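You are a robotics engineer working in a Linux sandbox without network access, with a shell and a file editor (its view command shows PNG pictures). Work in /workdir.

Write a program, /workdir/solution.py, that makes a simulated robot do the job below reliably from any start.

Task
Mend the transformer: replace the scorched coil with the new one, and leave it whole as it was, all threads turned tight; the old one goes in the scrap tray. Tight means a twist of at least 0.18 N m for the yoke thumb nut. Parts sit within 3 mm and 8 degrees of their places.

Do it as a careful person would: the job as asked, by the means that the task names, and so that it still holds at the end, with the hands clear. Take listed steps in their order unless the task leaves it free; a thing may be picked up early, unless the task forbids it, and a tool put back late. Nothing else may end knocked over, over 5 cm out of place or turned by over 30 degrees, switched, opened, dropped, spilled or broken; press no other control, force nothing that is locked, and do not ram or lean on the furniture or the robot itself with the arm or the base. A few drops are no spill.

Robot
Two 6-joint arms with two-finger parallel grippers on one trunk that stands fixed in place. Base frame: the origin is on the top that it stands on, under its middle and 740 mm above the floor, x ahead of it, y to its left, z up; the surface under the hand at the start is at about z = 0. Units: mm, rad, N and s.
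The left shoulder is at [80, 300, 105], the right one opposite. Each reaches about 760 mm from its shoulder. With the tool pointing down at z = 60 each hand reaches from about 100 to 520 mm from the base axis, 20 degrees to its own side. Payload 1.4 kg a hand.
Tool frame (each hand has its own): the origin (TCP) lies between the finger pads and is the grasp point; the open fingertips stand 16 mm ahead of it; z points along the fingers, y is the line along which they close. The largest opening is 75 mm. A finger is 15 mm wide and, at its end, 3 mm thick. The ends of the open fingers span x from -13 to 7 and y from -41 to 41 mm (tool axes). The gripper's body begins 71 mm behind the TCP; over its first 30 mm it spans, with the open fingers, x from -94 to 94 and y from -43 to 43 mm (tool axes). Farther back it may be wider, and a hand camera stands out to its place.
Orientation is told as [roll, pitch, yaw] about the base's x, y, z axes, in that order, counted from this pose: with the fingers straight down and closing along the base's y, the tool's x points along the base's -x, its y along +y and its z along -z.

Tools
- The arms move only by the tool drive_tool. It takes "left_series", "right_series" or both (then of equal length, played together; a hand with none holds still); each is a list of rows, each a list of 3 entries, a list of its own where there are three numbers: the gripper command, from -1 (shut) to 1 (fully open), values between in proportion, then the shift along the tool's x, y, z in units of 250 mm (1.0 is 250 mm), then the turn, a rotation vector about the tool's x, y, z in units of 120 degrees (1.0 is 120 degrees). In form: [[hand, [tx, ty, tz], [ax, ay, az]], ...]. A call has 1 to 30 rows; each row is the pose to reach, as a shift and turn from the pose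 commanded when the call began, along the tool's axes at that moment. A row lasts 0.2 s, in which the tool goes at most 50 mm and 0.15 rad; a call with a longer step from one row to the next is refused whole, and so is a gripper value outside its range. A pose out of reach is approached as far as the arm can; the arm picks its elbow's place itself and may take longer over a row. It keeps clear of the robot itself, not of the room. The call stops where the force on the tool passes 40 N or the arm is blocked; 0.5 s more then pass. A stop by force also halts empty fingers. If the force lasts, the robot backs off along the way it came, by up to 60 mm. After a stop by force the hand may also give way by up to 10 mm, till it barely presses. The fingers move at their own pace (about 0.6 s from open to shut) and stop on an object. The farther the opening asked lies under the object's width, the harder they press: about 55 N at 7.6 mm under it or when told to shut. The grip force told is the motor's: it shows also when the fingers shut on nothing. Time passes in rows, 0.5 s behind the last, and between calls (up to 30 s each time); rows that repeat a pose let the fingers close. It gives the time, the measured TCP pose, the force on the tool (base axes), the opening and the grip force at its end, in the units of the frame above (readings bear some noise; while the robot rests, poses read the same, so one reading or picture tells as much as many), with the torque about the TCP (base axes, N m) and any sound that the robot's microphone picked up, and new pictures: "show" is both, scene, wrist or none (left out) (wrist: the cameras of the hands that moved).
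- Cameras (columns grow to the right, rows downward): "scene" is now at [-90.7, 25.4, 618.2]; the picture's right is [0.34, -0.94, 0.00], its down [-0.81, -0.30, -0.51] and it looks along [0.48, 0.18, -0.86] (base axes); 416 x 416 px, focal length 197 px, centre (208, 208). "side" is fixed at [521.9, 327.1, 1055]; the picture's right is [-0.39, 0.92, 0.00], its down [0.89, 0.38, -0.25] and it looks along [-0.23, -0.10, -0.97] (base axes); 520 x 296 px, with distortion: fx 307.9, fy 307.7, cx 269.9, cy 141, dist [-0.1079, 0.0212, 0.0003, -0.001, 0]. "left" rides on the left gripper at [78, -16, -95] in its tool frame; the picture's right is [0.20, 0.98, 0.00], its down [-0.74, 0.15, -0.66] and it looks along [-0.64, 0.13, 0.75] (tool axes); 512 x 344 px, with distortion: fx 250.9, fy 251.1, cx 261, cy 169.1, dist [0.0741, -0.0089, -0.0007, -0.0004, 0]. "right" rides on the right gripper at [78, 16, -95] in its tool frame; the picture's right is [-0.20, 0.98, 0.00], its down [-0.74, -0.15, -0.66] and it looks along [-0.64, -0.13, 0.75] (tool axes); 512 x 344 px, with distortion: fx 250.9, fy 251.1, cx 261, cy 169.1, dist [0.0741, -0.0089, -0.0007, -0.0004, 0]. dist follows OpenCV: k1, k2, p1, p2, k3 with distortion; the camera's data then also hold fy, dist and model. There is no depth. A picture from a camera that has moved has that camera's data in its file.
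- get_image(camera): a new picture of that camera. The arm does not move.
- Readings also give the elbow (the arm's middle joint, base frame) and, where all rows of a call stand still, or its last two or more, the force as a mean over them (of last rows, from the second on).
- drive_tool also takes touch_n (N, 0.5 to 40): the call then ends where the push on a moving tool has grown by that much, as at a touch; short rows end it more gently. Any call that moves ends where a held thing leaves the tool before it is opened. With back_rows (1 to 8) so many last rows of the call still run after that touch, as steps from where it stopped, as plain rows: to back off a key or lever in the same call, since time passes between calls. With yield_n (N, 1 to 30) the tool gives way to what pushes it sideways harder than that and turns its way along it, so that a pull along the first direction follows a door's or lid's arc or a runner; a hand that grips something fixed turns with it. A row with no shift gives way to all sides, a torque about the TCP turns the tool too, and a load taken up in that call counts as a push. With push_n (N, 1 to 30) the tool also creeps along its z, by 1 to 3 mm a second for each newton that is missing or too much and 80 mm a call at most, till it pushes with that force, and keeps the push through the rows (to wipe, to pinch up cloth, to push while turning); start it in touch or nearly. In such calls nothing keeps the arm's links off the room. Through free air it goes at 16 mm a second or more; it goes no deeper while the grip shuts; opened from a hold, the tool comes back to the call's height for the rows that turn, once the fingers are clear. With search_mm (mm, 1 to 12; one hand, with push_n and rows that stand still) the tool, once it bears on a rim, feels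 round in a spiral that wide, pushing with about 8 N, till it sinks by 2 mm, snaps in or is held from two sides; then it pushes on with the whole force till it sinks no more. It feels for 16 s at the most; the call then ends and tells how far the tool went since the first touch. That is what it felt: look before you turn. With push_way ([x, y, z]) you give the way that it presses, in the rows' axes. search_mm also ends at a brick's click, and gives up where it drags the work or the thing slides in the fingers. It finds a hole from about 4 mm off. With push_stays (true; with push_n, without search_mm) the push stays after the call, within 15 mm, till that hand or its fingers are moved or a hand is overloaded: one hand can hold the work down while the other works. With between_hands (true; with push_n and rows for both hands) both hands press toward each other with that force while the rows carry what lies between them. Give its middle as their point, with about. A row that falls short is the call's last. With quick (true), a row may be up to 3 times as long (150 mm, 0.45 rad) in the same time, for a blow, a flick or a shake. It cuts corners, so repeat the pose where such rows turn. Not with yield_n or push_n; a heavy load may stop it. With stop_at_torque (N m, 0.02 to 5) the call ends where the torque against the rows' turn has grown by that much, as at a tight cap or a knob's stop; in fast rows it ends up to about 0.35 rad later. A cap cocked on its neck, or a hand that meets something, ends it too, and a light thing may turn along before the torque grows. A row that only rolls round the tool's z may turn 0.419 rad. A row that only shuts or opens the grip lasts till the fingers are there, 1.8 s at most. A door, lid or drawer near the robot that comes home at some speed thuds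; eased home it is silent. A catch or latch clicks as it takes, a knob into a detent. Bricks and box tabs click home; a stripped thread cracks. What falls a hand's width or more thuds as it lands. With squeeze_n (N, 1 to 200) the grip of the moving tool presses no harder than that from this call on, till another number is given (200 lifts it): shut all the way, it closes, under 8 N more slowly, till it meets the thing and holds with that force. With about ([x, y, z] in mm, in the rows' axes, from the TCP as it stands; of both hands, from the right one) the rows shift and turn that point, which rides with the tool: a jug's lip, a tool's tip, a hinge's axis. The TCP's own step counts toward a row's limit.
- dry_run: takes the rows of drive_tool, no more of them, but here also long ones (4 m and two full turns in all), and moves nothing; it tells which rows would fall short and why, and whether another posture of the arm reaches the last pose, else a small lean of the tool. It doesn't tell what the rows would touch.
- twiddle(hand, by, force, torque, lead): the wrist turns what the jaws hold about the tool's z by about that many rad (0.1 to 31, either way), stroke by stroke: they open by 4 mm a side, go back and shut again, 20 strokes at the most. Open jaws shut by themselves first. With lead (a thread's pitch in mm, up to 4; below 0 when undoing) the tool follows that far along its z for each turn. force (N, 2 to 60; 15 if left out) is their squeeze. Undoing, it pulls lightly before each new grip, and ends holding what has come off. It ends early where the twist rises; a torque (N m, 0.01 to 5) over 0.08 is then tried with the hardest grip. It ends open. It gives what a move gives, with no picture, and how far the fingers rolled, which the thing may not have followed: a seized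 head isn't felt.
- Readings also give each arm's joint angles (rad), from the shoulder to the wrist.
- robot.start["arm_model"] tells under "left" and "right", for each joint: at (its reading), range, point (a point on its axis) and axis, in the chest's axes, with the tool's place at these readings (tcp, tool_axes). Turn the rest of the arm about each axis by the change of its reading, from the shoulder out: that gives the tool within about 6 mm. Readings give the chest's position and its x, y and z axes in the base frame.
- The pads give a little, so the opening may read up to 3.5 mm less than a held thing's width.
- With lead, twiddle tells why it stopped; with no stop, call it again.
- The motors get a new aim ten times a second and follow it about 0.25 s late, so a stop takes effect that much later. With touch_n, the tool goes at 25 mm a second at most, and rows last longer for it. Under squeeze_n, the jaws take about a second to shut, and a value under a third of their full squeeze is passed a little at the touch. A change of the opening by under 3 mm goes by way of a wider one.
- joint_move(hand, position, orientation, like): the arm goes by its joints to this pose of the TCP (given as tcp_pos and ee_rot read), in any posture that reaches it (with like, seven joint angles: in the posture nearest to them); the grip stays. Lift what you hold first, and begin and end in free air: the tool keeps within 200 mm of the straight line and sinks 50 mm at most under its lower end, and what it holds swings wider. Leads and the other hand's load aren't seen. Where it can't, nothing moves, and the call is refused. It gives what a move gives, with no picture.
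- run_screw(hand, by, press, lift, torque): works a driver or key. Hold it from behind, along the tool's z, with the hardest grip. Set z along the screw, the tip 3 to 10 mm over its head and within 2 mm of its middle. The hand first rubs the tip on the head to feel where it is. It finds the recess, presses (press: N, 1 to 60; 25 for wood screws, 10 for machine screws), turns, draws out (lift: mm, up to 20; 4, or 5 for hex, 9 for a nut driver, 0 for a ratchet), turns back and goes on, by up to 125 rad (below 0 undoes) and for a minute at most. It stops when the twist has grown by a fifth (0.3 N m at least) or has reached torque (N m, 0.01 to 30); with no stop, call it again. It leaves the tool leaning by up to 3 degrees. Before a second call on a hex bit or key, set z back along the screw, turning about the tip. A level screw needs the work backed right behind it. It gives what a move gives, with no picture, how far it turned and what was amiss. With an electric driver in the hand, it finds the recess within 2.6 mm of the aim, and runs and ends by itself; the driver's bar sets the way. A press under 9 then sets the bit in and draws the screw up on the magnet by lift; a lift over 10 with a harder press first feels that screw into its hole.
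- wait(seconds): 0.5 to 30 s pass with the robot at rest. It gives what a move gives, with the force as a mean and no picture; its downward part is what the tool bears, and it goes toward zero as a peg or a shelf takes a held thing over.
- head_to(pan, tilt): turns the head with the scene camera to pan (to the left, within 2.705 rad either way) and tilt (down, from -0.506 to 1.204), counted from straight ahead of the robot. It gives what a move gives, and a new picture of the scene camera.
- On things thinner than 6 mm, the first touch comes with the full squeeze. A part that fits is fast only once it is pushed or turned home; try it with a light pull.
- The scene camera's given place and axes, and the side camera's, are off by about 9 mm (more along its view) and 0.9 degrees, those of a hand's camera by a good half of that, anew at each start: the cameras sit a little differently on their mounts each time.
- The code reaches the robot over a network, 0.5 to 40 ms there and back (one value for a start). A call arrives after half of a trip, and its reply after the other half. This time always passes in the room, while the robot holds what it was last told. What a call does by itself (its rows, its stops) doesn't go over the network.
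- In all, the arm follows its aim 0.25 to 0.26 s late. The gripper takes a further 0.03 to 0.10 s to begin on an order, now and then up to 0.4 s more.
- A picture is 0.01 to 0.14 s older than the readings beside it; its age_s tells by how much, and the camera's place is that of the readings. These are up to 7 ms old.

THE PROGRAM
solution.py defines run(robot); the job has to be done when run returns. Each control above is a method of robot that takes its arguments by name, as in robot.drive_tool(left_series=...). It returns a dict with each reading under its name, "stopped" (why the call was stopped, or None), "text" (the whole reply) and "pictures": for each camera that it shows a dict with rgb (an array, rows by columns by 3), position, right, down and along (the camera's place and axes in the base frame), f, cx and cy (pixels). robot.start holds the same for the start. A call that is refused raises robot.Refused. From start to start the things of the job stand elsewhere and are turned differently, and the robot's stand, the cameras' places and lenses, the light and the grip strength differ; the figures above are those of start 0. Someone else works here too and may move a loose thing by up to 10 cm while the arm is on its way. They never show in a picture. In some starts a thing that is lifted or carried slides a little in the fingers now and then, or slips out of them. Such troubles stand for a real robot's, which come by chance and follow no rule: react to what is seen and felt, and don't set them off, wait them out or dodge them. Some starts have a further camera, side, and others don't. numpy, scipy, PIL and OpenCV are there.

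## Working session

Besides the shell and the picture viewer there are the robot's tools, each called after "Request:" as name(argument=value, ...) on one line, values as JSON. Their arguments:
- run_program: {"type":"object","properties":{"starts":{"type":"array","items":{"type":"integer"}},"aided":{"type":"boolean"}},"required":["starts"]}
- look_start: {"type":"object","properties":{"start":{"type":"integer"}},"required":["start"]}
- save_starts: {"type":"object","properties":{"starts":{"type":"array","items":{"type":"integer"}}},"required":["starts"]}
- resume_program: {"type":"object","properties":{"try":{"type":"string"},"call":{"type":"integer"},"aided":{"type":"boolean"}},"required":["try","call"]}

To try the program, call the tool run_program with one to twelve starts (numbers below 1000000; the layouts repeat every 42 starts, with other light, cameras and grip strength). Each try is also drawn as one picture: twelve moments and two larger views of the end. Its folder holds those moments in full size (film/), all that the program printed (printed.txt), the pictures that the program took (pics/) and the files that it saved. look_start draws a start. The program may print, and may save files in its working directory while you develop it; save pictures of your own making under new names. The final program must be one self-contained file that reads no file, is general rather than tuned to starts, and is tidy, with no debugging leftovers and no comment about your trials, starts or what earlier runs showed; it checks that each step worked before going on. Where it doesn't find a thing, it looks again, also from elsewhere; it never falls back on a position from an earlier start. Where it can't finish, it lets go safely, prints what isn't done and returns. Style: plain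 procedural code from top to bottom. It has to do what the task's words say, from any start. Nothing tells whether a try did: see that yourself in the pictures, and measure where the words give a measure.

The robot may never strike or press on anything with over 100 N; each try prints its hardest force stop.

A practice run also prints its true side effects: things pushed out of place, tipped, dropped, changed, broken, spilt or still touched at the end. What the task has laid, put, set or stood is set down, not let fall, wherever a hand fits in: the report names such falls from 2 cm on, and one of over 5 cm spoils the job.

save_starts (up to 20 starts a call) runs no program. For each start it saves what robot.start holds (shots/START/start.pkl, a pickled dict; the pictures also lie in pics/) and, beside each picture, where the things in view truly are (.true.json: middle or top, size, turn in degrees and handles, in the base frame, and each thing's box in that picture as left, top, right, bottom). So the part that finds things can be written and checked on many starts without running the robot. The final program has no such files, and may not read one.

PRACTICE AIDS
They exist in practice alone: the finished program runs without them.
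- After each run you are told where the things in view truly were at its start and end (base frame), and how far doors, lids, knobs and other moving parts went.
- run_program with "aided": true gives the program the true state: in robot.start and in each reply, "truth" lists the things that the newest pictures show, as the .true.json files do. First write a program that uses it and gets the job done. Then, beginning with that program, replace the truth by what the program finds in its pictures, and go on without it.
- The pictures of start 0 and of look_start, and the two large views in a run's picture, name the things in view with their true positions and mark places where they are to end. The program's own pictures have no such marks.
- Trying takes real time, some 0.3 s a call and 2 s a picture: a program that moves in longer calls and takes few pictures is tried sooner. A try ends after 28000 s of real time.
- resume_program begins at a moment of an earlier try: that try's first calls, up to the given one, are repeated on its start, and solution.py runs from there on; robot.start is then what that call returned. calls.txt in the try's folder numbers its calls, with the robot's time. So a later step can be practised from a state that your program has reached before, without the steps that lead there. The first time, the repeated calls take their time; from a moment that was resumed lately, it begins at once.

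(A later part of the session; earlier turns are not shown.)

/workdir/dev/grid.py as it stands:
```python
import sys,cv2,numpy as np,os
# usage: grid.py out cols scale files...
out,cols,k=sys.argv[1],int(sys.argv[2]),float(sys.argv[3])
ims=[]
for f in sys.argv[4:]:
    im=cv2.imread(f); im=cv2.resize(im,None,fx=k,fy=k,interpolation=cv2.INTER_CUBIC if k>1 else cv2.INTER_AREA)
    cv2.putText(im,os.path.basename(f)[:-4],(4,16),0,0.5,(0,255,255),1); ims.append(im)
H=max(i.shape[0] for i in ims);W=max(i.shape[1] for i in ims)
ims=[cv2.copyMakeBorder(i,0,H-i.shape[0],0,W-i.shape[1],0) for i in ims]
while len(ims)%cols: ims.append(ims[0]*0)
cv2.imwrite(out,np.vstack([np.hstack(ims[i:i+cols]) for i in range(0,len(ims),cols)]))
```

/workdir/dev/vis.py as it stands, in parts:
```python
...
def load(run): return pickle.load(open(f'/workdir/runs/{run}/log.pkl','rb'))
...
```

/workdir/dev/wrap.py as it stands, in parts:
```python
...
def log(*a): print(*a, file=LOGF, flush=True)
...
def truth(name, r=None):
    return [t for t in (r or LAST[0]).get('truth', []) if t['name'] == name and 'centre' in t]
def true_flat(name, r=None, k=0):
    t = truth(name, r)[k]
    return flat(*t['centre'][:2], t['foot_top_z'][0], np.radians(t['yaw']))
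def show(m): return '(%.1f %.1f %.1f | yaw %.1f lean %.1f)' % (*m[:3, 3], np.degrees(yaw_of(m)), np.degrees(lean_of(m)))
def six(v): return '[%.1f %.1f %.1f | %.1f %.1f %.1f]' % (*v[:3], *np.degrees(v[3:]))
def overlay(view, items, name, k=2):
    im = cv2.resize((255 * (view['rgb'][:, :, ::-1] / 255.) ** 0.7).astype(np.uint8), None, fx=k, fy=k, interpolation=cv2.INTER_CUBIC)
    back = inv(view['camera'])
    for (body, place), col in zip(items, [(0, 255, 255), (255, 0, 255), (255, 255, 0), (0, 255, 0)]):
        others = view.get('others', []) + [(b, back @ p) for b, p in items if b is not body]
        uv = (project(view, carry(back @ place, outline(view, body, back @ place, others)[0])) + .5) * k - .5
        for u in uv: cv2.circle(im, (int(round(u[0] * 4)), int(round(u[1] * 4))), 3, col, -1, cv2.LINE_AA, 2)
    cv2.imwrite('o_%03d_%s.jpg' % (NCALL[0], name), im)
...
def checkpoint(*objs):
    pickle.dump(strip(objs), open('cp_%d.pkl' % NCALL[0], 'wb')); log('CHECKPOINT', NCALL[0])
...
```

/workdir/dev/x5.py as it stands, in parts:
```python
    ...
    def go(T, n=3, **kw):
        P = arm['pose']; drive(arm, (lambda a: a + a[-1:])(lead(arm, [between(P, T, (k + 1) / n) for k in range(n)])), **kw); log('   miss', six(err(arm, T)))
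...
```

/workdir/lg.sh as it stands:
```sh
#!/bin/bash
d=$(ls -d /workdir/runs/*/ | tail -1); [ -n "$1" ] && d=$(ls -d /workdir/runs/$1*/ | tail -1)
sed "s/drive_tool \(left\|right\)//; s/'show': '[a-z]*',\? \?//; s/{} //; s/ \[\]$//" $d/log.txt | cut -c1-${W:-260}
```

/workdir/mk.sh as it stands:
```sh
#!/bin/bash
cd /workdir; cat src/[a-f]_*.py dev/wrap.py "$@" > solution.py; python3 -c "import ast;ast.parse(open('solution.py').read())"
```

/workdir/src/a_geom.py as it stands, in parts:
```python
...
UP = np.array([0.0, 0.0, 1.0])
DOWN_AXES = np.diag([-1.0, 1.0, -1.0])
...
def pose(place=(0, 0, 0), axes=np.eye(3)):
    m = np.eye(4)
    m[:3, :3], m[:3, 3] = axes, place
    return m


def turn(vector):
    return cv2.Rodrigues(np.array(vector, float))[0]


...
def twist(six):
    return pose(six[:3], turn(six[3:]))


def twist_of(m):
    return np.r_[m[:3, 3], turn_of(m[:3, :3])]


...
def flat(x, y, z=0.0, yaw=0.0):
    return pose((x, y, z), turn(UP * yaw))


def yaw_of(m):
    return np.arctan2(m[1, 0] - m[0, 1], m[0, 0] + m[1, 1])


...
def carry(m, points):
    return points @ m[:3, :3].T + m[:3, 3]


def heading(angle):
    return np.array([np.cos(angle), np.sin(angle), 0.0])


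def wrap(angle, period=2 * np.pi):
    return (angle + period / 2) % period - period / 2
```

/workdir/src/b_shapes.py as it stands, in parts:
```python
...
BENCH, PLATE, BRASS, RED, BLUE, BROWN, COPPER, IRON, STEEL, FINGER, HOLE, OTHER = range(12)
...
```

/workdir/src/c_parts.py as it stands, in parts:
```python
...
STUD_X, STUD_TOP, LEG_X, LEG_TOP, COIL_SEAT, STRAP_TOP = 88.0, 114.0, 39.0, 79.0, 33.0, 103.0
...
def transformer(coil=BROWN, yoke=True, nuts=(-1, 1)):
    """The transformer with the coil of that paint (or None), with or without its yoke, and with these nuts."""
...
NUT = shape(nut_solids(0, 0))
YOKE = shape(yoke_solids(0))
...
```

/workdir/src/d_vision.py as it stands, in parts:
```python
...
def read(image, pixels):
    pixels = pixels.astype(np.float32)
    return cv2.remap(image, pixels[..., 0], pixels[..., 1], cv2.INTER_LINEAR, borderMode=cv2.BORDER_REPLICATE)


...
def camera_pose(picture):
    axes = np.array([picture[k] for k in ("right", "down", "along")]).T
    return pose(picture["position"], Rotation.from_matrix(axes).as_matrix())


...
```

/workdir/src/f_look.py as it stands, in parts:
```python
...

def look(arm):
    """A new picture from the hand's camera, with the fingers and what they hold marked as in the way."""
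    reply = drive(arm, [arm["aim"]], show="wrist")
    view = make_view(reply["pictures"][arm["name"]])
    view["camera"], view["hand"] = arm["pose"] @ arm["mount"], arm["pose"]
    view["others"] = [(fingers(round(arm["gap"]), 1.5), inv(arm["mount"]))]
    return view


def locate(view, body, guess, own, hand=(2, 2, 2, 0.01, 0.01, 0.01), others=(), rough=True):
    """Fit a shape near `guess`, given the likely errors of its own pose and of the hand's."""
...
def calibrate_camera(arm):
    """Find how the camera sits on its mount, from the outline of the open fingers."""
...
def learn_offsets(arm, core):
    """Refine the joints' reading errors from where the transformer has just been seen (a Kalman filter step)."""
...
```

```bash
cd /workdir
python3 -c "
import pickle,numpy as np
np.set_printoptions(precision=3,suppress=True,linewidth=200)
st=pickle.load(open('shots/0/start.pkl','rb'))
for h in ('left','right'):
  m=st['arm_model'][h]
  for k in m: print(k,np.array(m[k]).tolist() if not isinstance(m[k],str) else m[k])
"; python3 dev/grid.py dev/m.png 2 0.9 runs/012_start0/o_050* runs/012_start0/o_060* runs/014_start0/o_077* runs/014_start0/o_110*
```

```text
at [0.00768, 0.44611, 0.0, 1.2781, 1.43518, 1.56486, 0.0089]
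range [[-2.58309, 3.01942], [-1.53589, 2.05949], [0.0, 0.0], [0.03491, 3.05433], [-1.53589, 1.53589], [0.03491, 3.10669], [-2.05949, 2.05949]]
point [[60.0, 300.0, -40.9], [80.0, 299.8, 0.0], [80.0, 299.8, 0.0], [193.9, 298.9, 238.2], [445.2, 297.0, 260.0], [483.4, 296.7, 185.3], [443.2, 296.8, 150.8]]
axis [[0.0, 0.0, -1.0], [0.0077, 1.0, 0.0], [0.0, 0.0, 0.0], [0.0077, 1.0, 0.0], [0.0077, 1.0, 0.0], [0.9998, -0.0077, -0.0178], [0.0179, 0.0058, 0.9998]]
slides [False, False, False, False, False, False, False]
tcp [396.9, 296.0, 20.6]
tool_axes [[-0.9998, -0.0012, 0.0179], [-0.0013, 1.0, -0.0058], [-0.0179, -0.0058, -0.9998]]
at [0.0096, -0.36233, 0.0, 1.92719, 1.07041, 1.5687, 0.01169]
range [[-2.58309, 3.01942], [-1.53589, 2.05949], [0.0, 0.0], [0.03491, 3.05433], [-1.53589, 1.53589], [0.03491, 3.10669], [-2.05949, 2.05949]]
point [[60.0, -300.0, -40.9], [80.0, -299.8, 0.0], [80.0, -299.8, 0.0], [-13.6, -300.7, 246.9], [231.0, -298.3, 308.4], [301.5, -297.7, 262.8], [284.1, -297.8, 212.8]]
axis [[0.0, 0.0, 1.0], [-0.0097, 1.0, 0.0], [0.0, 0.0, 0.0], [-0.0097, 1.0, 0.0], [-0.0097, 1.0, 0.0], [-0.8745, -0.0085, -0.485], [0.485, 0.0067, -0.8745]]
slides [False, False, False, False, False, False, False]
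tcp [309.1, -296.7, 76.9]
tool_axes [[-0.8745, 0.0033, -0.485], [-0.0004, 1.0, 0.0074], [0.485, 0.0067, -0.8745]]
```

View /workdir/dev/m.png

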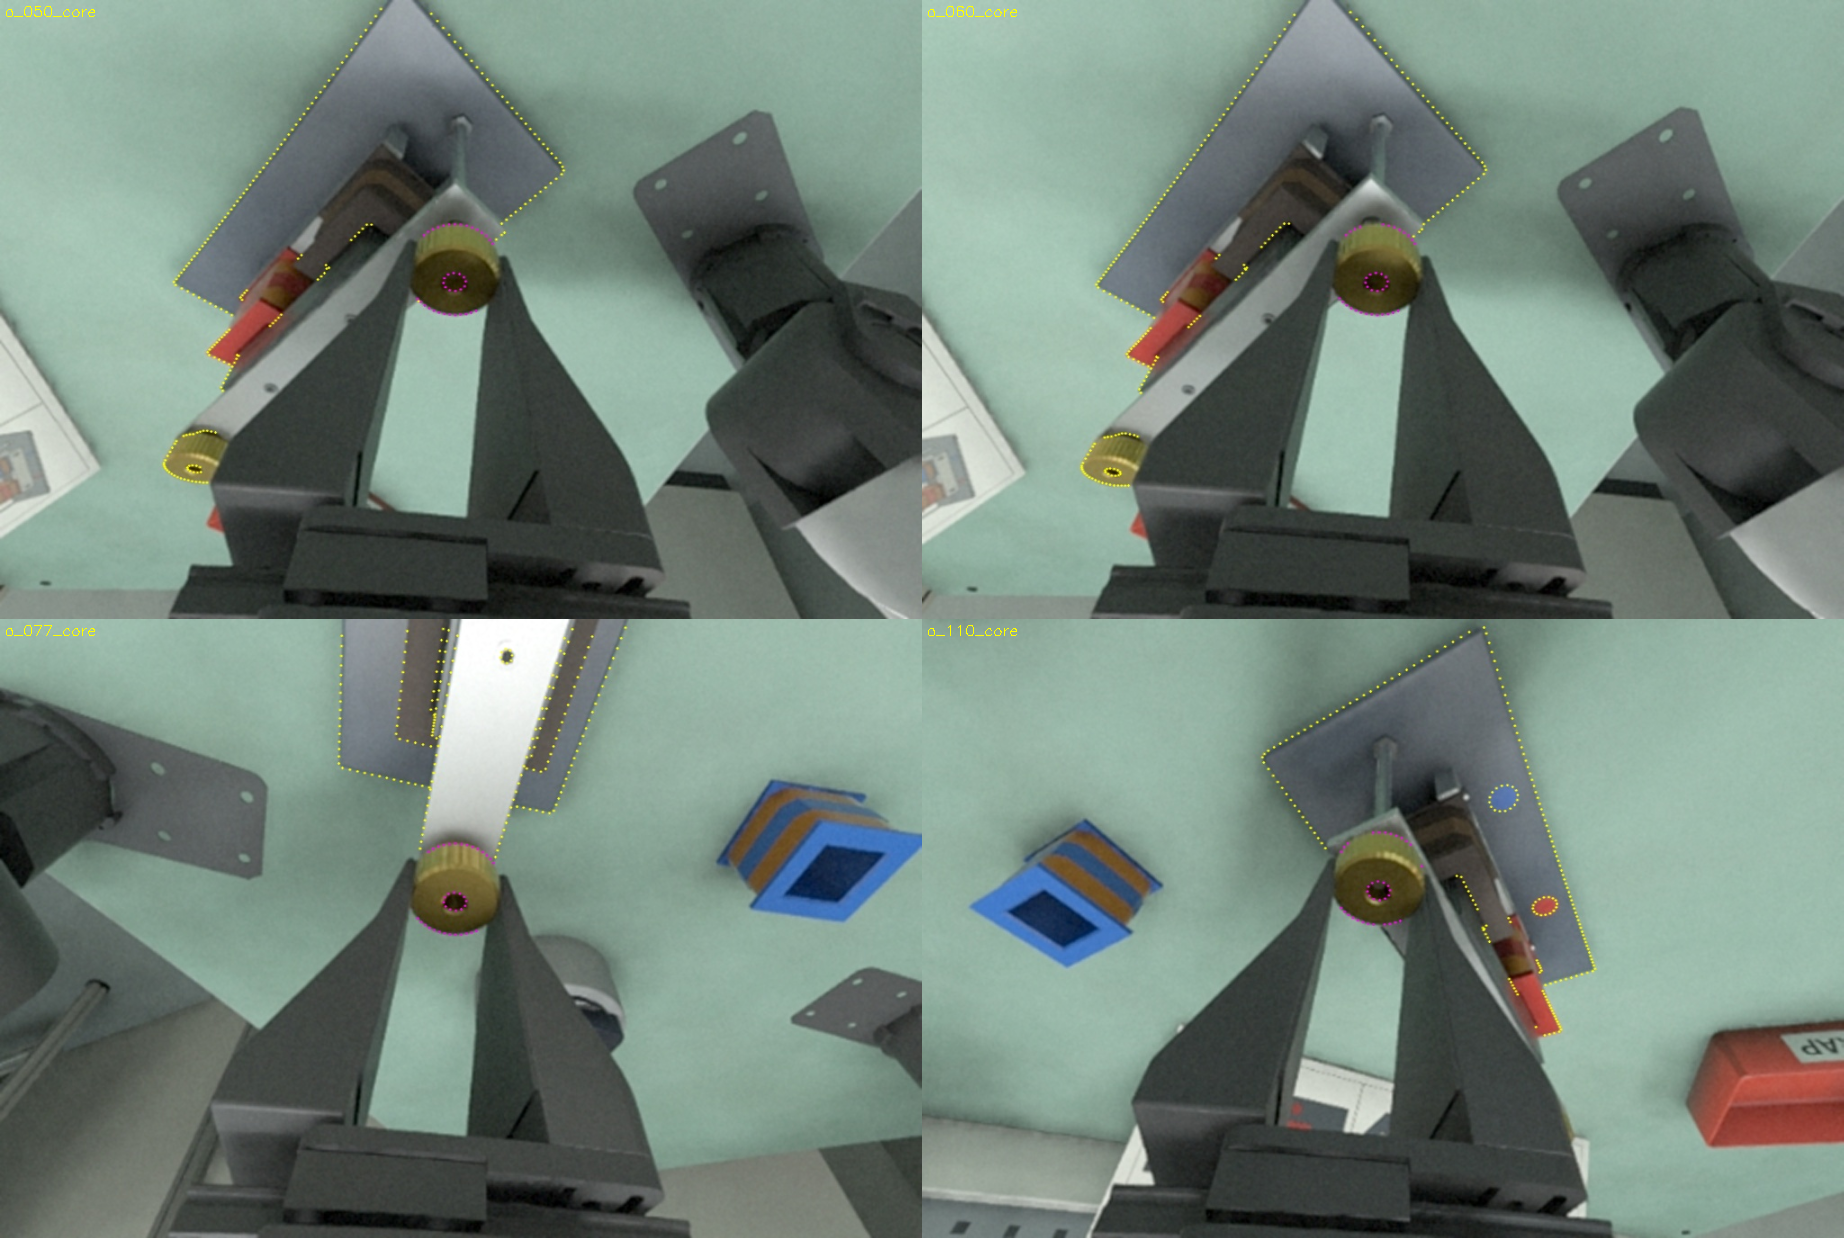

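```bash
cd /workdir && cat > src/e_arm.py <<'E'


# ---------------------------------------------------------------- the arms

JOINTS = [0, 1, 3, 4, 5, 6]
TRAIL = np.array([4, 6, 8, 5, 3, 6]) / 1000  # how far friction makes each joint trail its command, rad
FINGER_TIPS = np.array([(x, y, z) for x, z in ((7, 16), (-13, 16), (94, -71), (-94, -71)) for y in (-41, 41)], float)
SAFE_HEIGHT = 138.0


def make_arm(robot, name):
    """An arm's model and state. "pose" is where the tool truly is, "aim" its command as the robot reckons."""
    start = robot.start
    model, chest = start["arm_model"][name], np.array(start["chest position"])
    axes = np.array(model["axis"])[JOINTS]
    arm = {"robot": robot, "name": name, "range": np.array(model["range"])[JOINTS],
           "at": np.array(model["at"])[JOINTS], "points": np.array(model["point"])[JOINTS] + chest,
           "axes": axes / norm(axes, axis=1)[:, None],
           "tool": pose(model["tcp"] + chest, Rotation.from_matrix(np.array(model["tool_axes"]).T).as_matrix()),
           "offset": np.zeros(6), "sag": np.zeros(6), "grip": 1.0, "load": None}
    take_reading(arm, start)
    arm["aim"] = arm["read"]
    arm["mount"] = inv(arm["read"]) @ camera_pose(start["pictures"][name])
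    arm["base"] = arm["points"][0] * (1, 1, 0)
    return arm


def forward(arm, joints):
    """The tool's pose at these joint angles, and how it moves with each of them."""
    m, points, axes = np.eye(4), [], []
    for point, axis, angle in zip(arm["points"], arm["axes"], joints - arm["at"]):
        points.append(carry(m, point))
        axes.append(m[:3, :3] @ axis)
        spin = turn(axis * angle)
        m = m @ pose(point - spin @ point, spin)
    m = m @ arm["tool"]
    return m, np.c_[np.cross(axes, m[:3, 3] - points), axes].T


def solve(arm, target, joints):
    """The joint angles near `joints` that come closest to this pose, and by how much they miss it."""
    for _ in range(20):
        m, slope = forward(arm, joints)
        miss = np.r_[target[:3, 3] - m[:3, 3], 200 * cv2.Rodrigues(target[:3, :3] @ m[:3, :3].T)[0][:, 0]]
        if norm(miss) < 0.02:
            break
        slope[3:] *= 200
        step = np.linalg.solve(slope.T @ slope + 10 * np.eye(6), slope.T @ miss)
        joints = joints + step * min(1, 0.5 / np.abs(step).max())
    return joints, norm(miss)


def azimuth(arm, place):
    way = place[:3, 3] - arm["base"]
    return np.arctan2(way[1], way[0])


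def radius(arm, place):
    return norm(place[:2, 3] - arm["base"][:2])


def posture(arm, target):
    """The joint readings, elbow up, at which the tool truly has this pose, and their room to the joints' ends."""
    way = azimuth(arm, target)
    roll = wrap(yaw_of(target[:3, :3] @ DOWN_AXES) - way) * -np.sign(arm["axes"][5] @ arm["tool"][:3, 2])
    joints, miss = solve(arm, target, np.array([way * arm["axes"][0, 2], 0.3, 1.3, 1.3, 1.57, roll]))
    joints = joints - arm["offset"]
    room = min(np.min(joints - arm["range"][:, 0]), np.min(arm["range"][:, 1] - joints), 2.6 - joints[2])
    return joints, room if miss < 0.1 else -1.0


def in_reach(arm, *targets):
    return all(posture(arm, target)[1] > 0.03 for target in targets)


def take_reading(arm, reply):
    name = arm["name"]
    axes = Rotation.from_euler("xyz", reply[name + "_ee_rot"]).as_matrix() @ DOWN_AXES
    arm["read"] = pose(reply[name + "_tcp_pos"], axes)
    arm["joints"] = solve(arm, arm["read"], np.array(reply[name + "_joint angles"])[JOINTS])[0]
    arm["pose"] = forward(arm, arm["joints"] + arm["offset"])[0]
    arm["gap"], arm["torque"] = reply[name + "_finger_gap"], np.array(reply[name + "_torque"])
    arm["stopped"] = reply.get("stopped")
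    if "commanded pose is now" in reply["text"]:
        arm["aim"] = arm["read"]


def drive(arm, aims, gap=None, show="none", **options):
    """Play a row for each of these commanded poses."""
    if gap is not None:
        arm["grip"] = gap / 37.5 - 1
    steps = [twist_of(inv(arm["aim"]) @ aim) for aim in aims]
    rows = [[arm["grip"], (step[:3] / 250).tolist(), (step[3:] / (2 * np.pi / 3)).tolist()] for step in steps]
    reply = arm["robot"].drive_tool(**{arm["name"] + "_series": rows}, show=show, **options)
    arm["aim"] = aims[-1]
    take_reading(arm, reply)
    return reply


def set_gap(arm, gap, **options):
    drive(arm, [arm["aim"]], gap, **options)


def lead(arm, postures):
    """Commands for a run of joint readings, each joint led by as much as it is going to trail."""
    last, way, aims = arm["joints"], np.zeros(6), []
    for joints in postures:
        way = np.clip(way + (joints - last) / 0.003, -1, 1)
        command = np.clip(joints + arm["sag"] + TRAIL * way, arm["range"][:, 0] + 0.003, arm["range"][:, 1] - 0.003)
        aims.append(forward(arm, command)[0])
        last = joints
    return aims


def between(one, other, share):
    return one @ twist(twist_of(inv(one) @ other) * share)


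def row_count(one, other, step, spin):
    way = twist_of(inv(one) @ other)
    return max(1, int(np.ceil(max(norm(way[:3]) / step, norm(way[3:]) / spin))))


def follow(arm, postures, rest=1, free=True):
    """Run through these joint readings. In free air, learn from where the arm ends how much it sags."""
    aims, last = [], arm["aim"]
    for aim in lead(arm, postures):
        count = row_count(last, aim, 48, 0.145)
        aims += [between(last, aim, (k + 1) / count) for k in range(count)]
        last = aim
    aims += [last] * rest
    for first in range(0, len(aims), 30):
        drive(arm, aims[first:first + 30])
        if arm["stopped"]:
            return False
    if free:
        arm["sag"] = np.clip(arm["sag"] + 0.4 * np.clip(postures[-1] - arm["joints"], -0.03, 0.03), -0.05, 0.05)
    return True


def move(arm, target, step=10.0, free=True):
    """Go straight to a true pose."""
    count = max(2, row_count(arm["pose"], target, step, 0.1))
    postures, joints = [], arm["joints"] + arm["offset"]
    for k in range(count):
        joints = solve(arm, between(arm["pose"], target, (k + 1) / count), joints)[0]
        postures.append(joints - arm["offset"])
    return follow(arm, postures, free=free)


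def lifted(place, height):
    return pose(UP * height) @ place


def leaned(arm, place, lean):
    """The same pose with the fingers leaning away from the arm's base."""
    return pose(place[:3, 3], turn(heading(azimuth(arm, place) - np.pi / 2) * lean) @ place[:3, :3])


def gripping(height, yaw, tilt=0.0):
    """The tool's pose on an upright thing, its pads upright too; `tilt` points the fingers forward."""
    return pose(UP * height, turn(UP * yaw) @ DOWN_AXES @ turn((0, -tilt, 0)))


def lowest(arm, place):
    """The height of the lowest point of the hand and its load."""
    points = FINGER_TIPS
    if arm["load"]:
        points = np.vstack([points, carry(arm["load"]["in_hand"], arm["load"]["body"]["edges"][:, :3])])
    return carry(place, points)[:, 2].min()


def aloft(arm, place, farthest=np.inf):
    """A pose above `place` that is clear of the things on the bench, leaned and drawn in as far as that takes."""
    for lean in np.arange(0, 0.9, 0.05):
        drawn_in = max(0, radius(arm, place) - farthest, 400 * (lean - 0.4))
        above = leaned(arm, pose(-heading(azimuth(arm, place)) * drawn_in) @ place, lean)
        above = lifted(above, max(0, SAFE_HEIGHT - lowest(arm, above)))
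        if in_reach(arm, above):
            break
    return above


def travel(arm, target):
    """Go up, round the arm's base and down to a true pose."""
    stations = [aloft(arm, arm["pose"]), aloft(arm, target), target]
    if abs(azimuth(arm, target) - azimuth(arm, arm["pose"])) > 0.6:
        stations[1:1] = [aloft(arm, arm["pose"], 300), aloft(arm, target, 300)]
    postures, joints, place = [], arm["joints"], arm["pose"]
    for station in stations:
        goal = posture(arm, station)[0]
        count = max(row_count(place, station, 35, 0.13), int(np.abs(goal - joints).max() / 0.13) + 1)
        postures += [joints + (goal - joints) * (k + 1) / count for k in range(count)]
        joints, place = goal, station
    return follow(arm, postures, rest=2)


def touch_down(arm, target, press=5.0, farthest=16.0):
    """Lower the hand till something bears it, with about `press` N; `target` is where that is expected."""
    move(arm, lifted(target, -press), 5, free=False)
    depth = press
    while arm["pose"][2, 3] - target[2, 3] + depth < press - 1 and depth < farthest:
        depth += 3
        move(arm, lifted(target, -depth), 5, free=False)


def relax(arm):
    """Command the pose that the arm has, so that it presses on nothing."""
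    follow(arm, [arm["joints"]], rest=0, free=False)
E
python3 - <<'E'
s=open('/workdir/src/f_look.py').read()
s=s.replace('''def look(arm):
    """A new picture from the hand's camera, with the fingers and what they hold marked as in the way."""''','''def look(arm):
    """A new picture from the hand's camera, with the fingers marked as in the way."""''')
s+='''

def standing(job):
    return transformer(job["coil"], job["yoke"], job["nuts"])


def watch(job, arm):
    """Take a picture, and fit the transformer and the hand's load to it. Tells whether both were found."""
    view, load = look(arm), arm["load"]
    others = [(load["body"], arm["pose"] @ load["in_hand"])] if load else []
    core, found, _ = locate(view, standing(job), job["core"], (1, 1, 0, 0, 0, 0.005), (3, 3, 3, 0.012, 0.012, 0.012), others)
    shown = [(standing(job), core)]
    if load:
        place, held, _ = locate(view, load["body"], others[0][1], load["play"], (0,) * 6, [(standing(job), core)])
        shown.append((load["body"], place))
        load["in_hand"] = inv(arm["pose"]) @ place
        log('  load', round(held, 2), 'in hand', six(twist_of(load["in_hand"] @ load["grasp"])), 'on core', six(twist_of(inv(core) @ place)))
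    overlay(view, shown, 'watch')
    log('  core', round(found, 2), show(core), arm['offset'] * 1000)
    job["core"] = core if load and load["body"] is YOKE else learn_offsets(arm, core)
    return view
'''
open('/workdir/src/f_look.py','w').write(s)
E
cat > src/g_work.py <<'E'


# ---------------------------------------------------------------- the thumb nuts

PITCH, THREAD_TURNS, NUT_GRIP = 1.0, 6.0, 20.0


def nut_hand(job, side, rise, yaw, tilt):
    """The tool's pose on a nut that stands `rise` above the strap; `yaw` is counted in the transformer's axes."""
    return job["core"] @ pose((side * STUD_X, 0, STRAP_TOP + rise)) @ gripping(NUT_GRIP + 2 * tilt, yaw, tilt)


def plan_strokes(job, arm, side):
    """The least tilt of the hand that gives long strokes on this nut, and the yaws at which they begin and end."""
    outward = azimuth(arm, nut_hand(job, side, 0, 0, 0)) - yaw_of(job["core"])
    best = (0.0, 0.0, 0.0)
    for tilt in np.arange(0, 0.56, 0.11):
        low = None
        for yaw in outward + np.linspace(-1.85, 1.85, 21):
            if in_reach(arm, nut_hand(job, side, 16, yaw, tilt)):
                low = yaw if low is None else low
                if yaw - low > best[2] - best[1]:
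                    best = (tilt, low, yaw)
            else:
                low = None
        if best[2] - best[1] > 2.5:
            break
    return best


def stroke(job, arm, side, rises, yaws, tilt, gap, spin=0.37, **options):
    """Set the fingers to `gap`, then turn the hand about the stud."""
    count = int(np.ceil(abs(yaws[1] - yaws[0]) / spin))
    postures = [posture(arm, nut_hand(job, side, rise, yaw, tilt))[0]
                for rise, yaw in np.linspace(*zip(rises, yaws), count + 1)[1:]]
    drive(arm, [arm["aim"]] + lead(arm, postures), gap, quick=True, **options)


def take_off_nut(job, arm, side):
    tilt, low, high = plan_strokes(job, arm, side)
    log('strokes', tilt, low, high)
    arm["grip"] = 0.2
    travel(arm, nut_hand(job, side, 24, low, tilt))
    for rise in (12, 0, 0):
        watch(job, arm)
        move(arm, nut_hand(job, side, rise, low, tilt))
    rise, gain = 0.0, (high - low) / (2 * np.pi) * PITCH
    for count in range(60):
        stroke(job, arm, side, (rise, rise + gain), (low, high), tilt, 0)
        rise += gain
        if count % 6 == 0:
            watch(job, arm)
        if rise > (THREAD_TURNS + 0.3) * PITCH:
            break
        stroke(job, arm, side, (rise, rise), (high, low), tilt, 40)
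    grasp = gripping(NUT_GRIP + 2 * tilt, high, tilt)
    job["nuts"] = tuple(other for other in job["nuts"] if other != side)
    arm["load"] = {"body": NUT, "grasp": grasp, "in_hand": inv(grasp), "play": (1.5, 1.5, 1.5, 0.02, 0.02, 0)}
    move(arm, nut_hand(job, side, rise + 8, high, tilt), 3, free=False)
    watch(job, arm)
    move(arm, nut_hand(job, side, 17, high, tilt), 3, free=False)
    return tilt


def set_down(arm, place, opening):
    """Carry the load to `place`, set it down there and let go."""
    load = arm["load"]
    hand = place @ inv(load["in_hand"])
    travel(arm, lifted(hand, 20))
    move(arm, lifted(hand, 8))
    touch_down(arm, hand)
    place = arm["pose"] @ load["in_hand"]
    log('set down', show(place))
    arm["sag"] = load.get("sag", arm["sag"])
    relax(arm)
    set_gap(arm, opening)
    arm["load"] = None
    move(arm, lifted(arm["pose"], 30))
    return place
E
sed -i 's/\[a-f\]/[a-h]/' mk.sh
cat > dev/x0.py <<'E'
def prepare(robot):
    core = true_flat('transformer core')
    arm = make_arm(robot, 'left' if core[1, 3] > 0 else 'right')
    job = dict(core=core, coil=BROWN, yoke=True, nuts=(-1, 1))
    a0 = azimuth(arm, arm['pose'])
    T = flat(*(arm['base'] + heading(a0) * 220)[:2]) @ gripping(185, a0)
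    travel(arm, leaned(arm, T, 0.1))
    log('fingers', calibrate_camera(arm))
    for x, yaw in ((0, 0), (70, 1.2), (-70, -1.2)):
        p = core @ pose((x, 0, 0)); az = azimuth(arm, p)
        T = aloft(arm, flat(*(p[:3, 3] - 25 * heading(az + yaw))[:2]) @ gripping(165, az + yaw))
        travel(arm, T)
        v = look(arm)
        c, found, _ = locate(v, transformer(), job['core'], (3, 3, 0, 0, 0, 0.02), (4, 4, 4, .03, .03, .03))
        job['core'] = learn_offsets(arm, c)
        log('calib', round(found, 2), show(c), show(job['core']), arm['offset'] * 1000)
    return job, arm
def err(arm, T): return twist_of(inv(arm['pose']) @ T)
def spot_at(arm, r, az, yaw): return flat(*(arm['base'] + heading(az) * r)[:2], 0, yaw)
def park(arm, r, az, rel=0):
    h = inv(arm['load']['in_hand'])
    return spot_at(arm, r, az, az + rel - yaw_of(h[:3, :3] @ DOWN_AXES))
def snap(arm, name):
    v = look(arm); overlay(v, [], name); return v
E
cat > dev/x6.py <<'E'
def main(robot):
    t0 = time.time()
    job, arm = prepare(robot)
    P = {}
    for side, az in ((1, 0.5), (-1, 0.1)):
        take_off_nut(job, arm, side)
        P[side] = set_down(arm, park(arm, 200, az), 45)
        snap(arm, 'nut'); log(truth('yoke thumb nut'), time.time() - t0)
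    checkpoint(job, arm, P)
    yaw = max((0, np.pi), key=lambda y: posture(arm, job['core'] @ pose(UP * LEG_TOP) @ gripping(45, y))[1])
    for a, h in ((yaw + 1.2, 165), (yaw + 0.6, 150), (yaw, 150)):
        T = job['core'] @ gripping(h, a)
        if in_reach(arm, T): travel(arm, T); watch(job, arm)
    grasp = gripping(21, yaw)
    arm['grip'] = 0.3
    for up in (25, 0):
        move(arm, job['core'] @ pose(UP * (LEG_TOP + up)) @ grasp); watch(job, arm)
    set_gap(arm, 0)
    job['yoke'] = False
    arm['load'] = dict(body=YOKE, grasp=grasp, in_hand=inv(grasp), play=(2, 0.7, 2, 0.01, 0.02, 0.01), sag=arm['sag'])
    for up in (8, 16, 24, 24):
        T = job['core'] @ pose(UP * (LEG_TOP + up)) @ grasp
        move(arm, T, 3); log('miss', six(err(arm, T)), arm['sag'] * 1000); watch(job, arm)
    checkpoint(job, arm, P)
    P['yoke'] = set_down(arm, park(arm, 330, 0.55, 1.57), 50)
    snap(arm, 'yoke'); log(truth('core yoke'))
    for a in (-0.7, -1.5):
        travel(arm, P['yoke'] @ gripping(70, yaw + a)); snap(arm, 'yoke')
    for a in (1.2, 0.5, 0):
        T = job['core'] @ pose((20, 0, 0)) @ gripping(150, yaw + a)
        if in_reach(arm, T): travel(arm, T); watch(job, arm)
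    checkpoint(job, arm, P)
    log('real', time.time() - t0)
E
./mk.sh dev/x0.py dev/x6.py
```

```text
(no output)
```

Request:
run_program(starts=[0], aided=true)

```text
start 0: the program ran to its end; ended at 269 s after 127 calls; force stops 0; side effects: none; picture: runs/015_start0/film.png
truly, at the start (base frame, mm): transformer core middle [233.0, 127.0, 57.0], turned -173.0 degrees; red transformer coil middle [271.0, 132.0, 55.0], turned -173.0 degrees; new coil middle [160.0, -68.0, 22.0], turned 10.0 degrees; core yoke middle [233.0, 127.0, 91.0], turned -173.0 degrees; yoke thumb nut middle [320.0, 138.0, 111.0], turned -173.0 degrees; yoke thumb nut middle [145.0, 116.0, 111.0], turned -173.0 degrees; scorched coil middle [194.0, 122.0, 55.0], turned -173.0 degrees; scrap tray top [512.0, 339.0, 4.0], turned -98.0 degrees; scrap tray middle [512.0, 339.0, 20.0], turned -98.0 degrees; marker pen middle [156.0, -453.0, 9.0], turned -155.0 degrees; leaflet middle [515.0, -43.0, 133.0], turned -138.0 degrees
truly, at the end (base frame, mm): transformer core middle [233.0, 127.0, 57.0], turned -173.0 degrees; red transformer coil middle [271.0, 132.0, 55.0], turned -173.0 degrees; new coil middle [160.0, -68.0, 22.0], turned 10.0 degrees; core yoke middle [340.0, 475.0, 12.0], turned -58.0 degrees; yoke thumb nut middle [260.0, 322.0, 8.0], turned -73.0 degrees; yoke thumb nut middle [240.0, 397.0, 8.0], turned -13.0 degrees; scorched coil middle [194.0, 122.0, 55.0], turned -173.0 degrees; scrap tray top [512.0, 339.0, 4.0], turned -98.0 degrees; marker pen middle [156.0, -453.0, 9.0], turned -155.0 degrees; leaflet middle [515.0, -43.0, 133.0], turned -138.0 degrees; scrap tray middle [512.0, 339.0, 20.0], turned -98.0 degrees
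```

```bash
cd /workdir; W=300 ./lg.sh | grep -v '^#[0-9]*  1 t' | grep -v "quick"
```

```text
#1  8 t 2.1 p [279.9, 296.7, 181.8] [0.0, -0.098, -0.014] F [1.7, 0.7, 1.1] T [-0.01, -0.04, 0.01] gap 74.9 0.0
fingers 0.9884361
#3  12 t 6.3 p [214.5, 144.5, 164.7] [-0.007, 0.005, -0.789] F [-0.2, 0.5, 0.2] T [-0.06, 0.04, -0.07] gap 74.9 0.1
calib 0.93 (237.8 127.4 1.6 | yaw -175.1 lean 1.1) (232.4 126.0 0.1 | yaw -175.1 lean 0.1) [ -0.3    3.62   3.21   3.28 -14.81  -0.45]
#5  13 t 10.7 p [141.2, 115.1, 166.0] [-0.005, -0.019, 0.15] F [0.4, -1.8, 0.3] T [-0.01, 0.01, -0.05] gap 74.9 0.1
calib 0.95 (234.1 122.8 -0.3 | yaw -175.2 lean 0.5) (233.2 123.8 -0.1 | yaw -173.6 lean 0.2) [  0.28   8.3   -2.05   7.04 -17.19  28.04]
#7  24 t 17.3 p [313.6, 163.1, 168.7] [0.026, 0.01, -1.824] F [-2.5, 0.5, -1.9] T [-0.01, -0.01, 0.06] gap 74.9 0.1
calib 0.87 (232.0 125.7 -0.6 | yaw -173.2 lean 0.4) (231.5 126.5 -0.1 | yaw -172.7 lean 0.3) [  0.28   1.74   2.28   7.85 -14.6   37.37]
strokes 0.0 0.024087653570381562 3.7240876535703817
#9  16 t 22.4 p [147.3, 113.8, 150.1] [0.01, 0.012, -3.028] F [0.7, -2.4, 1.6] T [0.03, -0.03, 0.03] gap 44.9 0.0
  core 0.89 (232.7 124.3 2.0 | yaw -173.0 lean 0.3) [  0.28   1.74   2.28   7.85 -14.6   37.37]
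#11  3 t 24.8 p [150.8, 111.5, 138.2] [0.01, 0.012, -3.032] F [-2.2, -1.0, -0.3] T [0.01, 0.01, 0.04] gap 44.9 0.1
  core 0.9 (232.9 126.2 1.1 | yaw -172.3 lean 0.2) [  0.4    2.34   4.36   5.96 -15.37  44.83]
#13  3 t 27.0 p [149.8, 110.8, 127.7] [0.018, 0.014, -3.024] F [0.9, -2.2, 1.1] T [0.01, 0.01, -0.02] gap 44.9 0.1
  core 0.92 (232.1 125.1 1.3 | yaw -172.4 lean 0.3) [  0.6    3.67   4.62   4.66 -15.28  44.93]
#15  3 t 29.4 p [147.0, 110.9, 126.3] [0.014, 0.016, -3.028] F [0.2, 0.2, 1.2] T [-0.03, 0.01, -0.02] gap 44.9 0.1
  core 0.93 (231.9 126.8 -0.9 | yaw -172.2 lean 0.1) [  0.56   2.8    6.65   4.61 -15.33  44.54]
  core 0.89 (231.6 126.3 -0.0 | yaw -172.3 lean 0.7) [  0.64   2.96   5.89   4.89 -15.4   44.44]
#39  4 t 95.7 p [148.0, 115.6, 139.2] [-0.007, -0.007, 0.672] F [0.8, 0.9, -0.7] T [0.0, -0.03, -0.04] gap 24.4 55.5
  load 0.81 in hand [-0.0 0.4 0.4 | 0.0 0.1 -0.0] on core [88.0 -0.1 117.1 | -0.0 -0.2 0.1]
  core 0.92 (231.7 126.2 -0.4 | yaw -172.4 lean 0.4) [  0.87   1.7    7.55   3.99 -13.96  44.37]
#41  3 t 98.2 p [147.3, 114.9, 140.8] [-0.007, -0.007, 0.67] F [1.0, 0.6, -2.7] T [-0.02, -0.01, 0.01] gap 24.4 55.4
#42  22 t 103.2 p [237.6, 404.4, 41.4] [0.022, -0.011, 0.454] F [0.0, -0.4, 1.4] T [0.01, 0.0, 0.02] gap 24.4 54.9
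#43  3 t 104.3 p [237.4, 401.1, 29.6] [0.018, -0.012, 0.459] F [-0.8, 1.1, 0.4] T [0.03, 0.04, -0.02] gap 24.4 55.1
#44  4 t 105.6 p [237.1, 401.7, 19.1] [0.016, -0.016, 0.459] F [1.7, 0.2, 4.8] T [0.04, 0.01, 0.06] gap 24.4 55.2
#45  3 t 106.7 p [237.2, 401.0, 18.9] [0.016, -0.017, 0.456] F [2.0, 0.9, 7.8] T [-0.01, 0.02, 0.02] gap 24.4 54.9
set down (235.8 395.8 -3.2 | yaw 175.3 lean 0.2)
#48  5 t 109.9 p [235.8, 399.8, 50.0] [0.016, -0.016, 0.457] F [0.4, -0.1, -1.2] T [0.02, 0.01, 0.0] gap 45.2 0.0
[{'name': 'yoke thumb nut', 'centre': [320.0, 138.0, 111.0], 'size': [26.0, 26.0, 16.0], 'yaw': -173.0, 'tilt': 0, 'foot_top_z': [103.0, 119.0]}, {'name': 'yoke thumb nut', 'centre': [240.0, 397.0, 8.0], 'size': [26.0, 26.0, 16.0], 'yaw': -13.0, 'tilt': 0, 'foot_top_z': [0.0, 16.0]}] 145.49112772941
strokes 0.0 0.6021762677022262 4.302176267702226
#50  30 t 117.3 p [321.9, 134.9, 150.0] [0.014, 0.003, -2.45] F [1.8, -0.6, 1.4] T [0.03, 0.02, 0.04] gap 45.2 0.0
#51  2 t 118.2 p [321.9, 134.9, 150.0] [0.014, 0.003, -2.45] F [0.6, -0.2, 1.4] T [0.03, 0.03, 0.02] gap 45.2 0.1
  core 0.91 (229.9 126.6 -1.0 | yaw -172.6 lean 0.7) [  0.91   1.4    7.83   3.65 -13.22  44.61]
#53  3 t 120.6 p [321.0, 135.3, 137.0] [0.0, 0.014, -2.454] F [-0.1, 1.0, 0.5] T [0.0, 0.04, -0.03] gap 45.2 0.1
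  core 0.95 (230.5 126.3 -0.5 | yaw -172.8 lean 0.6) [  0.34  -0.59   7.97   2.78 -13.1   41.08]
#55  3 t 123.0 p [323.0, 134.9, 126.0] [0.004, 0.015, -2.45] F [0.0, -0.3, 0.5] T [0.0, 0.04, -0.01] gap 45.2 0.1
  core 0.93 (231.1 126.7 -0.3 | yaw -172.7 lean 0.6) [ -0.14  -1.58   7.9    2.02 -13.2   39.18]
#57  3 t 125.3 p [322.9, 135.1, 125.3] [0.0, 0.016, -2.45] F [-1.4, 0.0, 0.6] T [-0.01, -0.04, 0.02] gap 45.2 0.0
  core 0.83 (231.6 126.7 -2.7 | yaw -172.6 lean 0.5) [ -0.23  -2.47   7.93   1.3  -13.44  38.52]
  core 0.73 (231.8 127.0 -1.7 | yaw -172.4 lean 0.8) [ -0.5   -3.79   7.26   1.64 -14.86  38.08]
#81  5 t 191.3 p [319.2, 138.5, 133.3] [-0.003, -0.028, 1.248] F [0.0, -0.4, -2.6] T [-0.03, 0.01, -0.01] gap 24.4 55.3
  load 0.98 in hand [-2.5 0.4 -2.5 | -0.0 0.1 0.0] on core [-89.0 -3.3 116.2 | -0.2 -0.4 -0.0]
  core 0.83 (231.4 125.7 -1.0 | yaw -172.8 lean 0.6) [ -0.69  -3.7    6.4    1.72 -16.27  37.76]
#83  4 t 193.9 p [319.0, 138.3, 137.4] [-0.003, -0.028, 1.248] F [-0.4, 0.5, -2.4] T [-0.02, 0.01, -0.05] gap 24.4 55.2
#84  23 t 199.0 p [257.7, 325.2, 36.5] [0.021, 0.002, 0.058] F [0.3, -0.1, 1.2] T [0.01, 0.02, 0.0] gap 24.4 54.9
#85  3 t 200.1 p [256.9, 323.8, 25.3] [0.018, -0.001, 0.06] F [1.5, 0.4, -0.3] T [-0.01, 0.03, 0.0] gap 24.4 54.6
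#86  4 t 201.5 p [258.4, 324.0, 15.8] [0.018, -0.001, 0.06] F [2.0, 0.6, 5.2] T [0.03, 0.05, 0.01] gap 24.4 55.2
#87  3 t 202.6 p [258.4, 324.4, 15.7] [0.017, -0.002, 0.061] F [-0.2, -0.3, 7.0] T [0.09, 0.06, 0.03] gap 24.4 54.8
set down (259.1 320.6 -2.2 | yaw 119.2 lean 0.2)
#90  5 t 205.7 p [259.3, 323.0, 46.9] [0.007, 0.002, 0.066] F [-0.2, -0.2, -1.7] T [-0.05, -0.02, 0.0] gap 45.5 0.1
[{'name': 'yoke thumb nut', 'centre': [260.0, 322.0, 8.0], 'size': [26.0, 26.0, 16.0], 'yaw': -73.0, 'tilt': 0, 'foot_top_z': [0.0, 16.0]}, {'name': 'yoke thumb nut', 'centre': [240.0, 397.0, 8.0], 'size': [26.0, 26.0, 16.0], 'yaw': -13.0, 'tilt': 0, 'foot_top_z': [0.0, 16.0]}] 292.50490522384644
CHECKPOINT 91
#92  25 t 212.1 p [232.0, 127.1, 164.0] [-0.016, -0.021, 1.287] F [1.2, 0.7, 0.4] T [-0.03, -0.04, -0.03] gap 45.5 0.1
  core 0.89 (231.9 125.7 0.2 | yaw -172.6 lean 0.5) [ -1.24  -2.74   5.33   1.73 -17.04  37.53]
#94  9 t 215.5 p [234.8, 127.5, 150.5] [-0.003, -0.028, 0.693] F [-0.1, -0.6, -0.1] T [0.01, 0.02, 0.05] gap 45.5 0.0
  core 0.83 (232.2 125.6 -0.2 | yaw -172.4 lean 0.2) [ -1.56  -2.61   5.38   1.7  -17.47  37.66]
#96  9 t 218.8 p [233.3, 127.2, 149.6] [0.01, -0.019, 0.089] F [-0.3, -0.2, 1.1] T [0.04, -0.03, 0.0] gap 45.5 0.1
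  core 0.83 (232.5 124.0 -0.6 | yaw -172.5 lean 0.4) [ -1.4   -2.49   5.19   1.87 -17.73  37.23]
#98  4 t 221.2 p [234.6, 126.5, 125.2] [0.007, -0.019, 0.091] F [1.4, -0.4, -0.1] T [0.03, 0.06, 0.05] gap 48.5 0.1
  core 0.81 (232.6 124.7 -0.4 | yaw -172.2 lean 0.2) [ -1.25  -2.51   5.04   2.65 -17.53  37.23]
#100  4 t 223.5 p [235.2, 126.7, 98.7] [0.007, -0.014, 0.096] F [-0.4, 0.0, 1.5] T [-0.01, 0.0, -0.03] gap 48.5 0.1
  core 0.76 (232.4 124.8 -0.3 | yaw -172.2 lean 0.3) [ -0.74  -2.62   5.01   3.09 -17.41  37.05]
#103  5 t 227.0 p [236.0, 128.8, 102.8] [0.011, -0.008, 0.099] F [-1.3, -0.9, -6.6] T [0.03, -0.1, -0.04] gap 27.7 55.3
miss [0.4 -1.1 -4.8 | 0.3 -0.2 -0.0] [ -0.24  -1.02 -10.09   8.01  -0.69   0.57]
  load 0.79 in hand [-0.2 0.3 -1.1 | 0.1 0.1 0.1] on core [-2.3 -0.7 82.7 | 0.0 0.1 0.3]
  core 0.92 (229.6 125.7 0.4 | yaw -172.6 lean 0.7) [ -0.24  -2.79   5.09   3.33 -17.16  36.93]
#105  6 t 229.8 p [234.9, 128.8, 113.1] [0.014, -0.002, 0.086] F [-1.3, 0.6, -6.8] T [-0.04, -0.03, 0.0] gap 27.7 54.4
miss [0.9 -0.5 -3.1 | 0.3 -0.1 -0.3] [  0.4   -3.51 -12.69  11.35  -1.46   3.39]
  load 0.8 in hand [-0.1 0.3 -1.2 | 0.1 0.1 0.1] on core [-1.1 -1.3 93.3 | -0.1 0.2 -0.1]
  core 0.9 (229.0 125.2 0.2 | yaw -173.0 lean 0.9) [ -0.24  -2.79   5.09   3.33 -17.16  36.93]
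#107  5 t 232.3 p [235.1, 128.5, 122.2] [0.018, -0.002, 0.086] F [-1.6, 2.0, -6.5] T [-0.03, -0.02, -0.03] gap 27.7 55.0
miss [1.0 -0.6 -1.8 | 0.4 0.1 0.1] [  0.42  -5.3  -13.61  12.55  -4.26   3.06]
  load 0.81 in hand [-0.2 0.3 -1.1 | 0.1 0.0 0.1] on core [-1.5 -1.4 102.2 | -0.3 0.3 0.0]
  core 0.91 (228.7 125.1 0.3 | yaw -173.1 lean 1.0) [ -0.24  -2.79   5.09   3.33 -17.16  36.93]
#109  3 t 234.5 p [234.8, 128.3, 122.3] [0.016, -0.002, 0.082] F [-0.1, 0.7, -4.9] T [0.02, 0.0, -0.03] gap 27.7 55.0
miss [0.9 -0.8 -1.9 | 0.3 0.2 -0.1] [  0.71  -5.8  -15.86  14.96  -6.43   3.86]
  load 0.81 in hand [-0.2 0.3 -1.1 | 0.1 -0.0 0.1] on core [-1.3 -1.3 102.3 | -0.2 0.3 -0.2]
  core 0.91 (228.5 124.8 0.2 | yaw -173.1 lean 1.1) [ -0.24  -2.79   5.09   3.33 -17.16  36.93]
CHECKPOINT 110
#111  27 t 241.4 p [335.4, 477.2, 33.6] [0.019, -0.039, 2.086] F [-0.6, -0.4, -3.7] T [-0.02, 0.02, -0.02] gap 27.7 55.3
#112  3 t 242.5 p [337.1, 476.1, 24.2] [0.016, -0.026, 2.08] F [-1.1, 1.1, -3.7] T [0.02, 0.06, 0.02] gap 27.7 55.8
#113  4 t 243.8 p [337.2, 476.0, 22.9] [0.004, -0.021, 2.084] F [-1.9, 1.4, 3.5] T [0.19, 0.06, 0.01] gap 27.7 55.1
set down (338.1 473.2 3.4 | yaw -58.6 lean 0.3)
#116  4 t 246.8 p [336.9, 477.2, 50.3] [0.012, -0.021, 2.086] F [0.2, 0.3, -1.9] T [0.01, -0.03, 0.03] gap 49.8 0.0
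[{'name': 'core yoke', 'centre': [340.0, 475.0, 12.0], 'size': [200.0, 28.0, 24.0], 'yaw': -58.0, 'tilt': 0, 'foot_top_z': [0.0, 24.0]}]
#118  15 t 251.1 p [338.7, 478.9, 76.6] [0.009, -0.021, 1.379] F [-0.3, 0.5, 1.3] T [-0.02, 0.02, -0.01] gap 49.8 0.0
#120  15 t 255.4 p [336.1, 478.1, 75.3] [0.019, -0.008, 0.578] F [0.9, 0.7, 1.3] T [-0.03, 0.03, 0.02] gap 49.8 0.0
#122  24 t 261.6 p [211.9, 124.1, 150.7] [0.011, -0.005, 1.281] F [1.7, -0.2, 1.8] T [-0.01, -0.01, 0.01] gap 49.8 0.1
  core 0.96 (231.4 125.4 0.4 | yaw -172.8 lean 0.2) [ -0.24  -2.79   5.09   3.33 -17.16  36.93]
#124  10 t 265.2 p [215.5, 124.4, 150.6] [0.002, -0.017, 0.595] F [-1.2, -2.1, 1.5] T [-0.02, 0.04, 0.04] gap 49.8 0.1
  core 0.96 (232.2 125.8 0.3 | yaw -172.7 lean 0.1) [ -0.37  -3.13   5.59   3.   -17.15  37.12]
#126  8 t 268.4 p [215.1, 126.1, 148.4] [0.009, -0.014, 0.089] F [-1.0, 1.5, -0.2] T [0.0, -0.06, 0.03] gap 49.8 0.0
  core 0.96 (231.0 124.5 0.7 | yaw -173.0 lean 0.3) [ -0.    -3.01   5.73   2.87 -17.14  37.17]
CHECKPOINT 127
real 373.49797105789185
```

```bash
cd /workdir && R=runs/015_start0; python3 dev/grid.py dev/m.png 2 0.9 $R/o_082* $R/o_101* $R/o_110* $R/o_119* $R/o_123* $R/o_127*
```

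```text
(no output)
```

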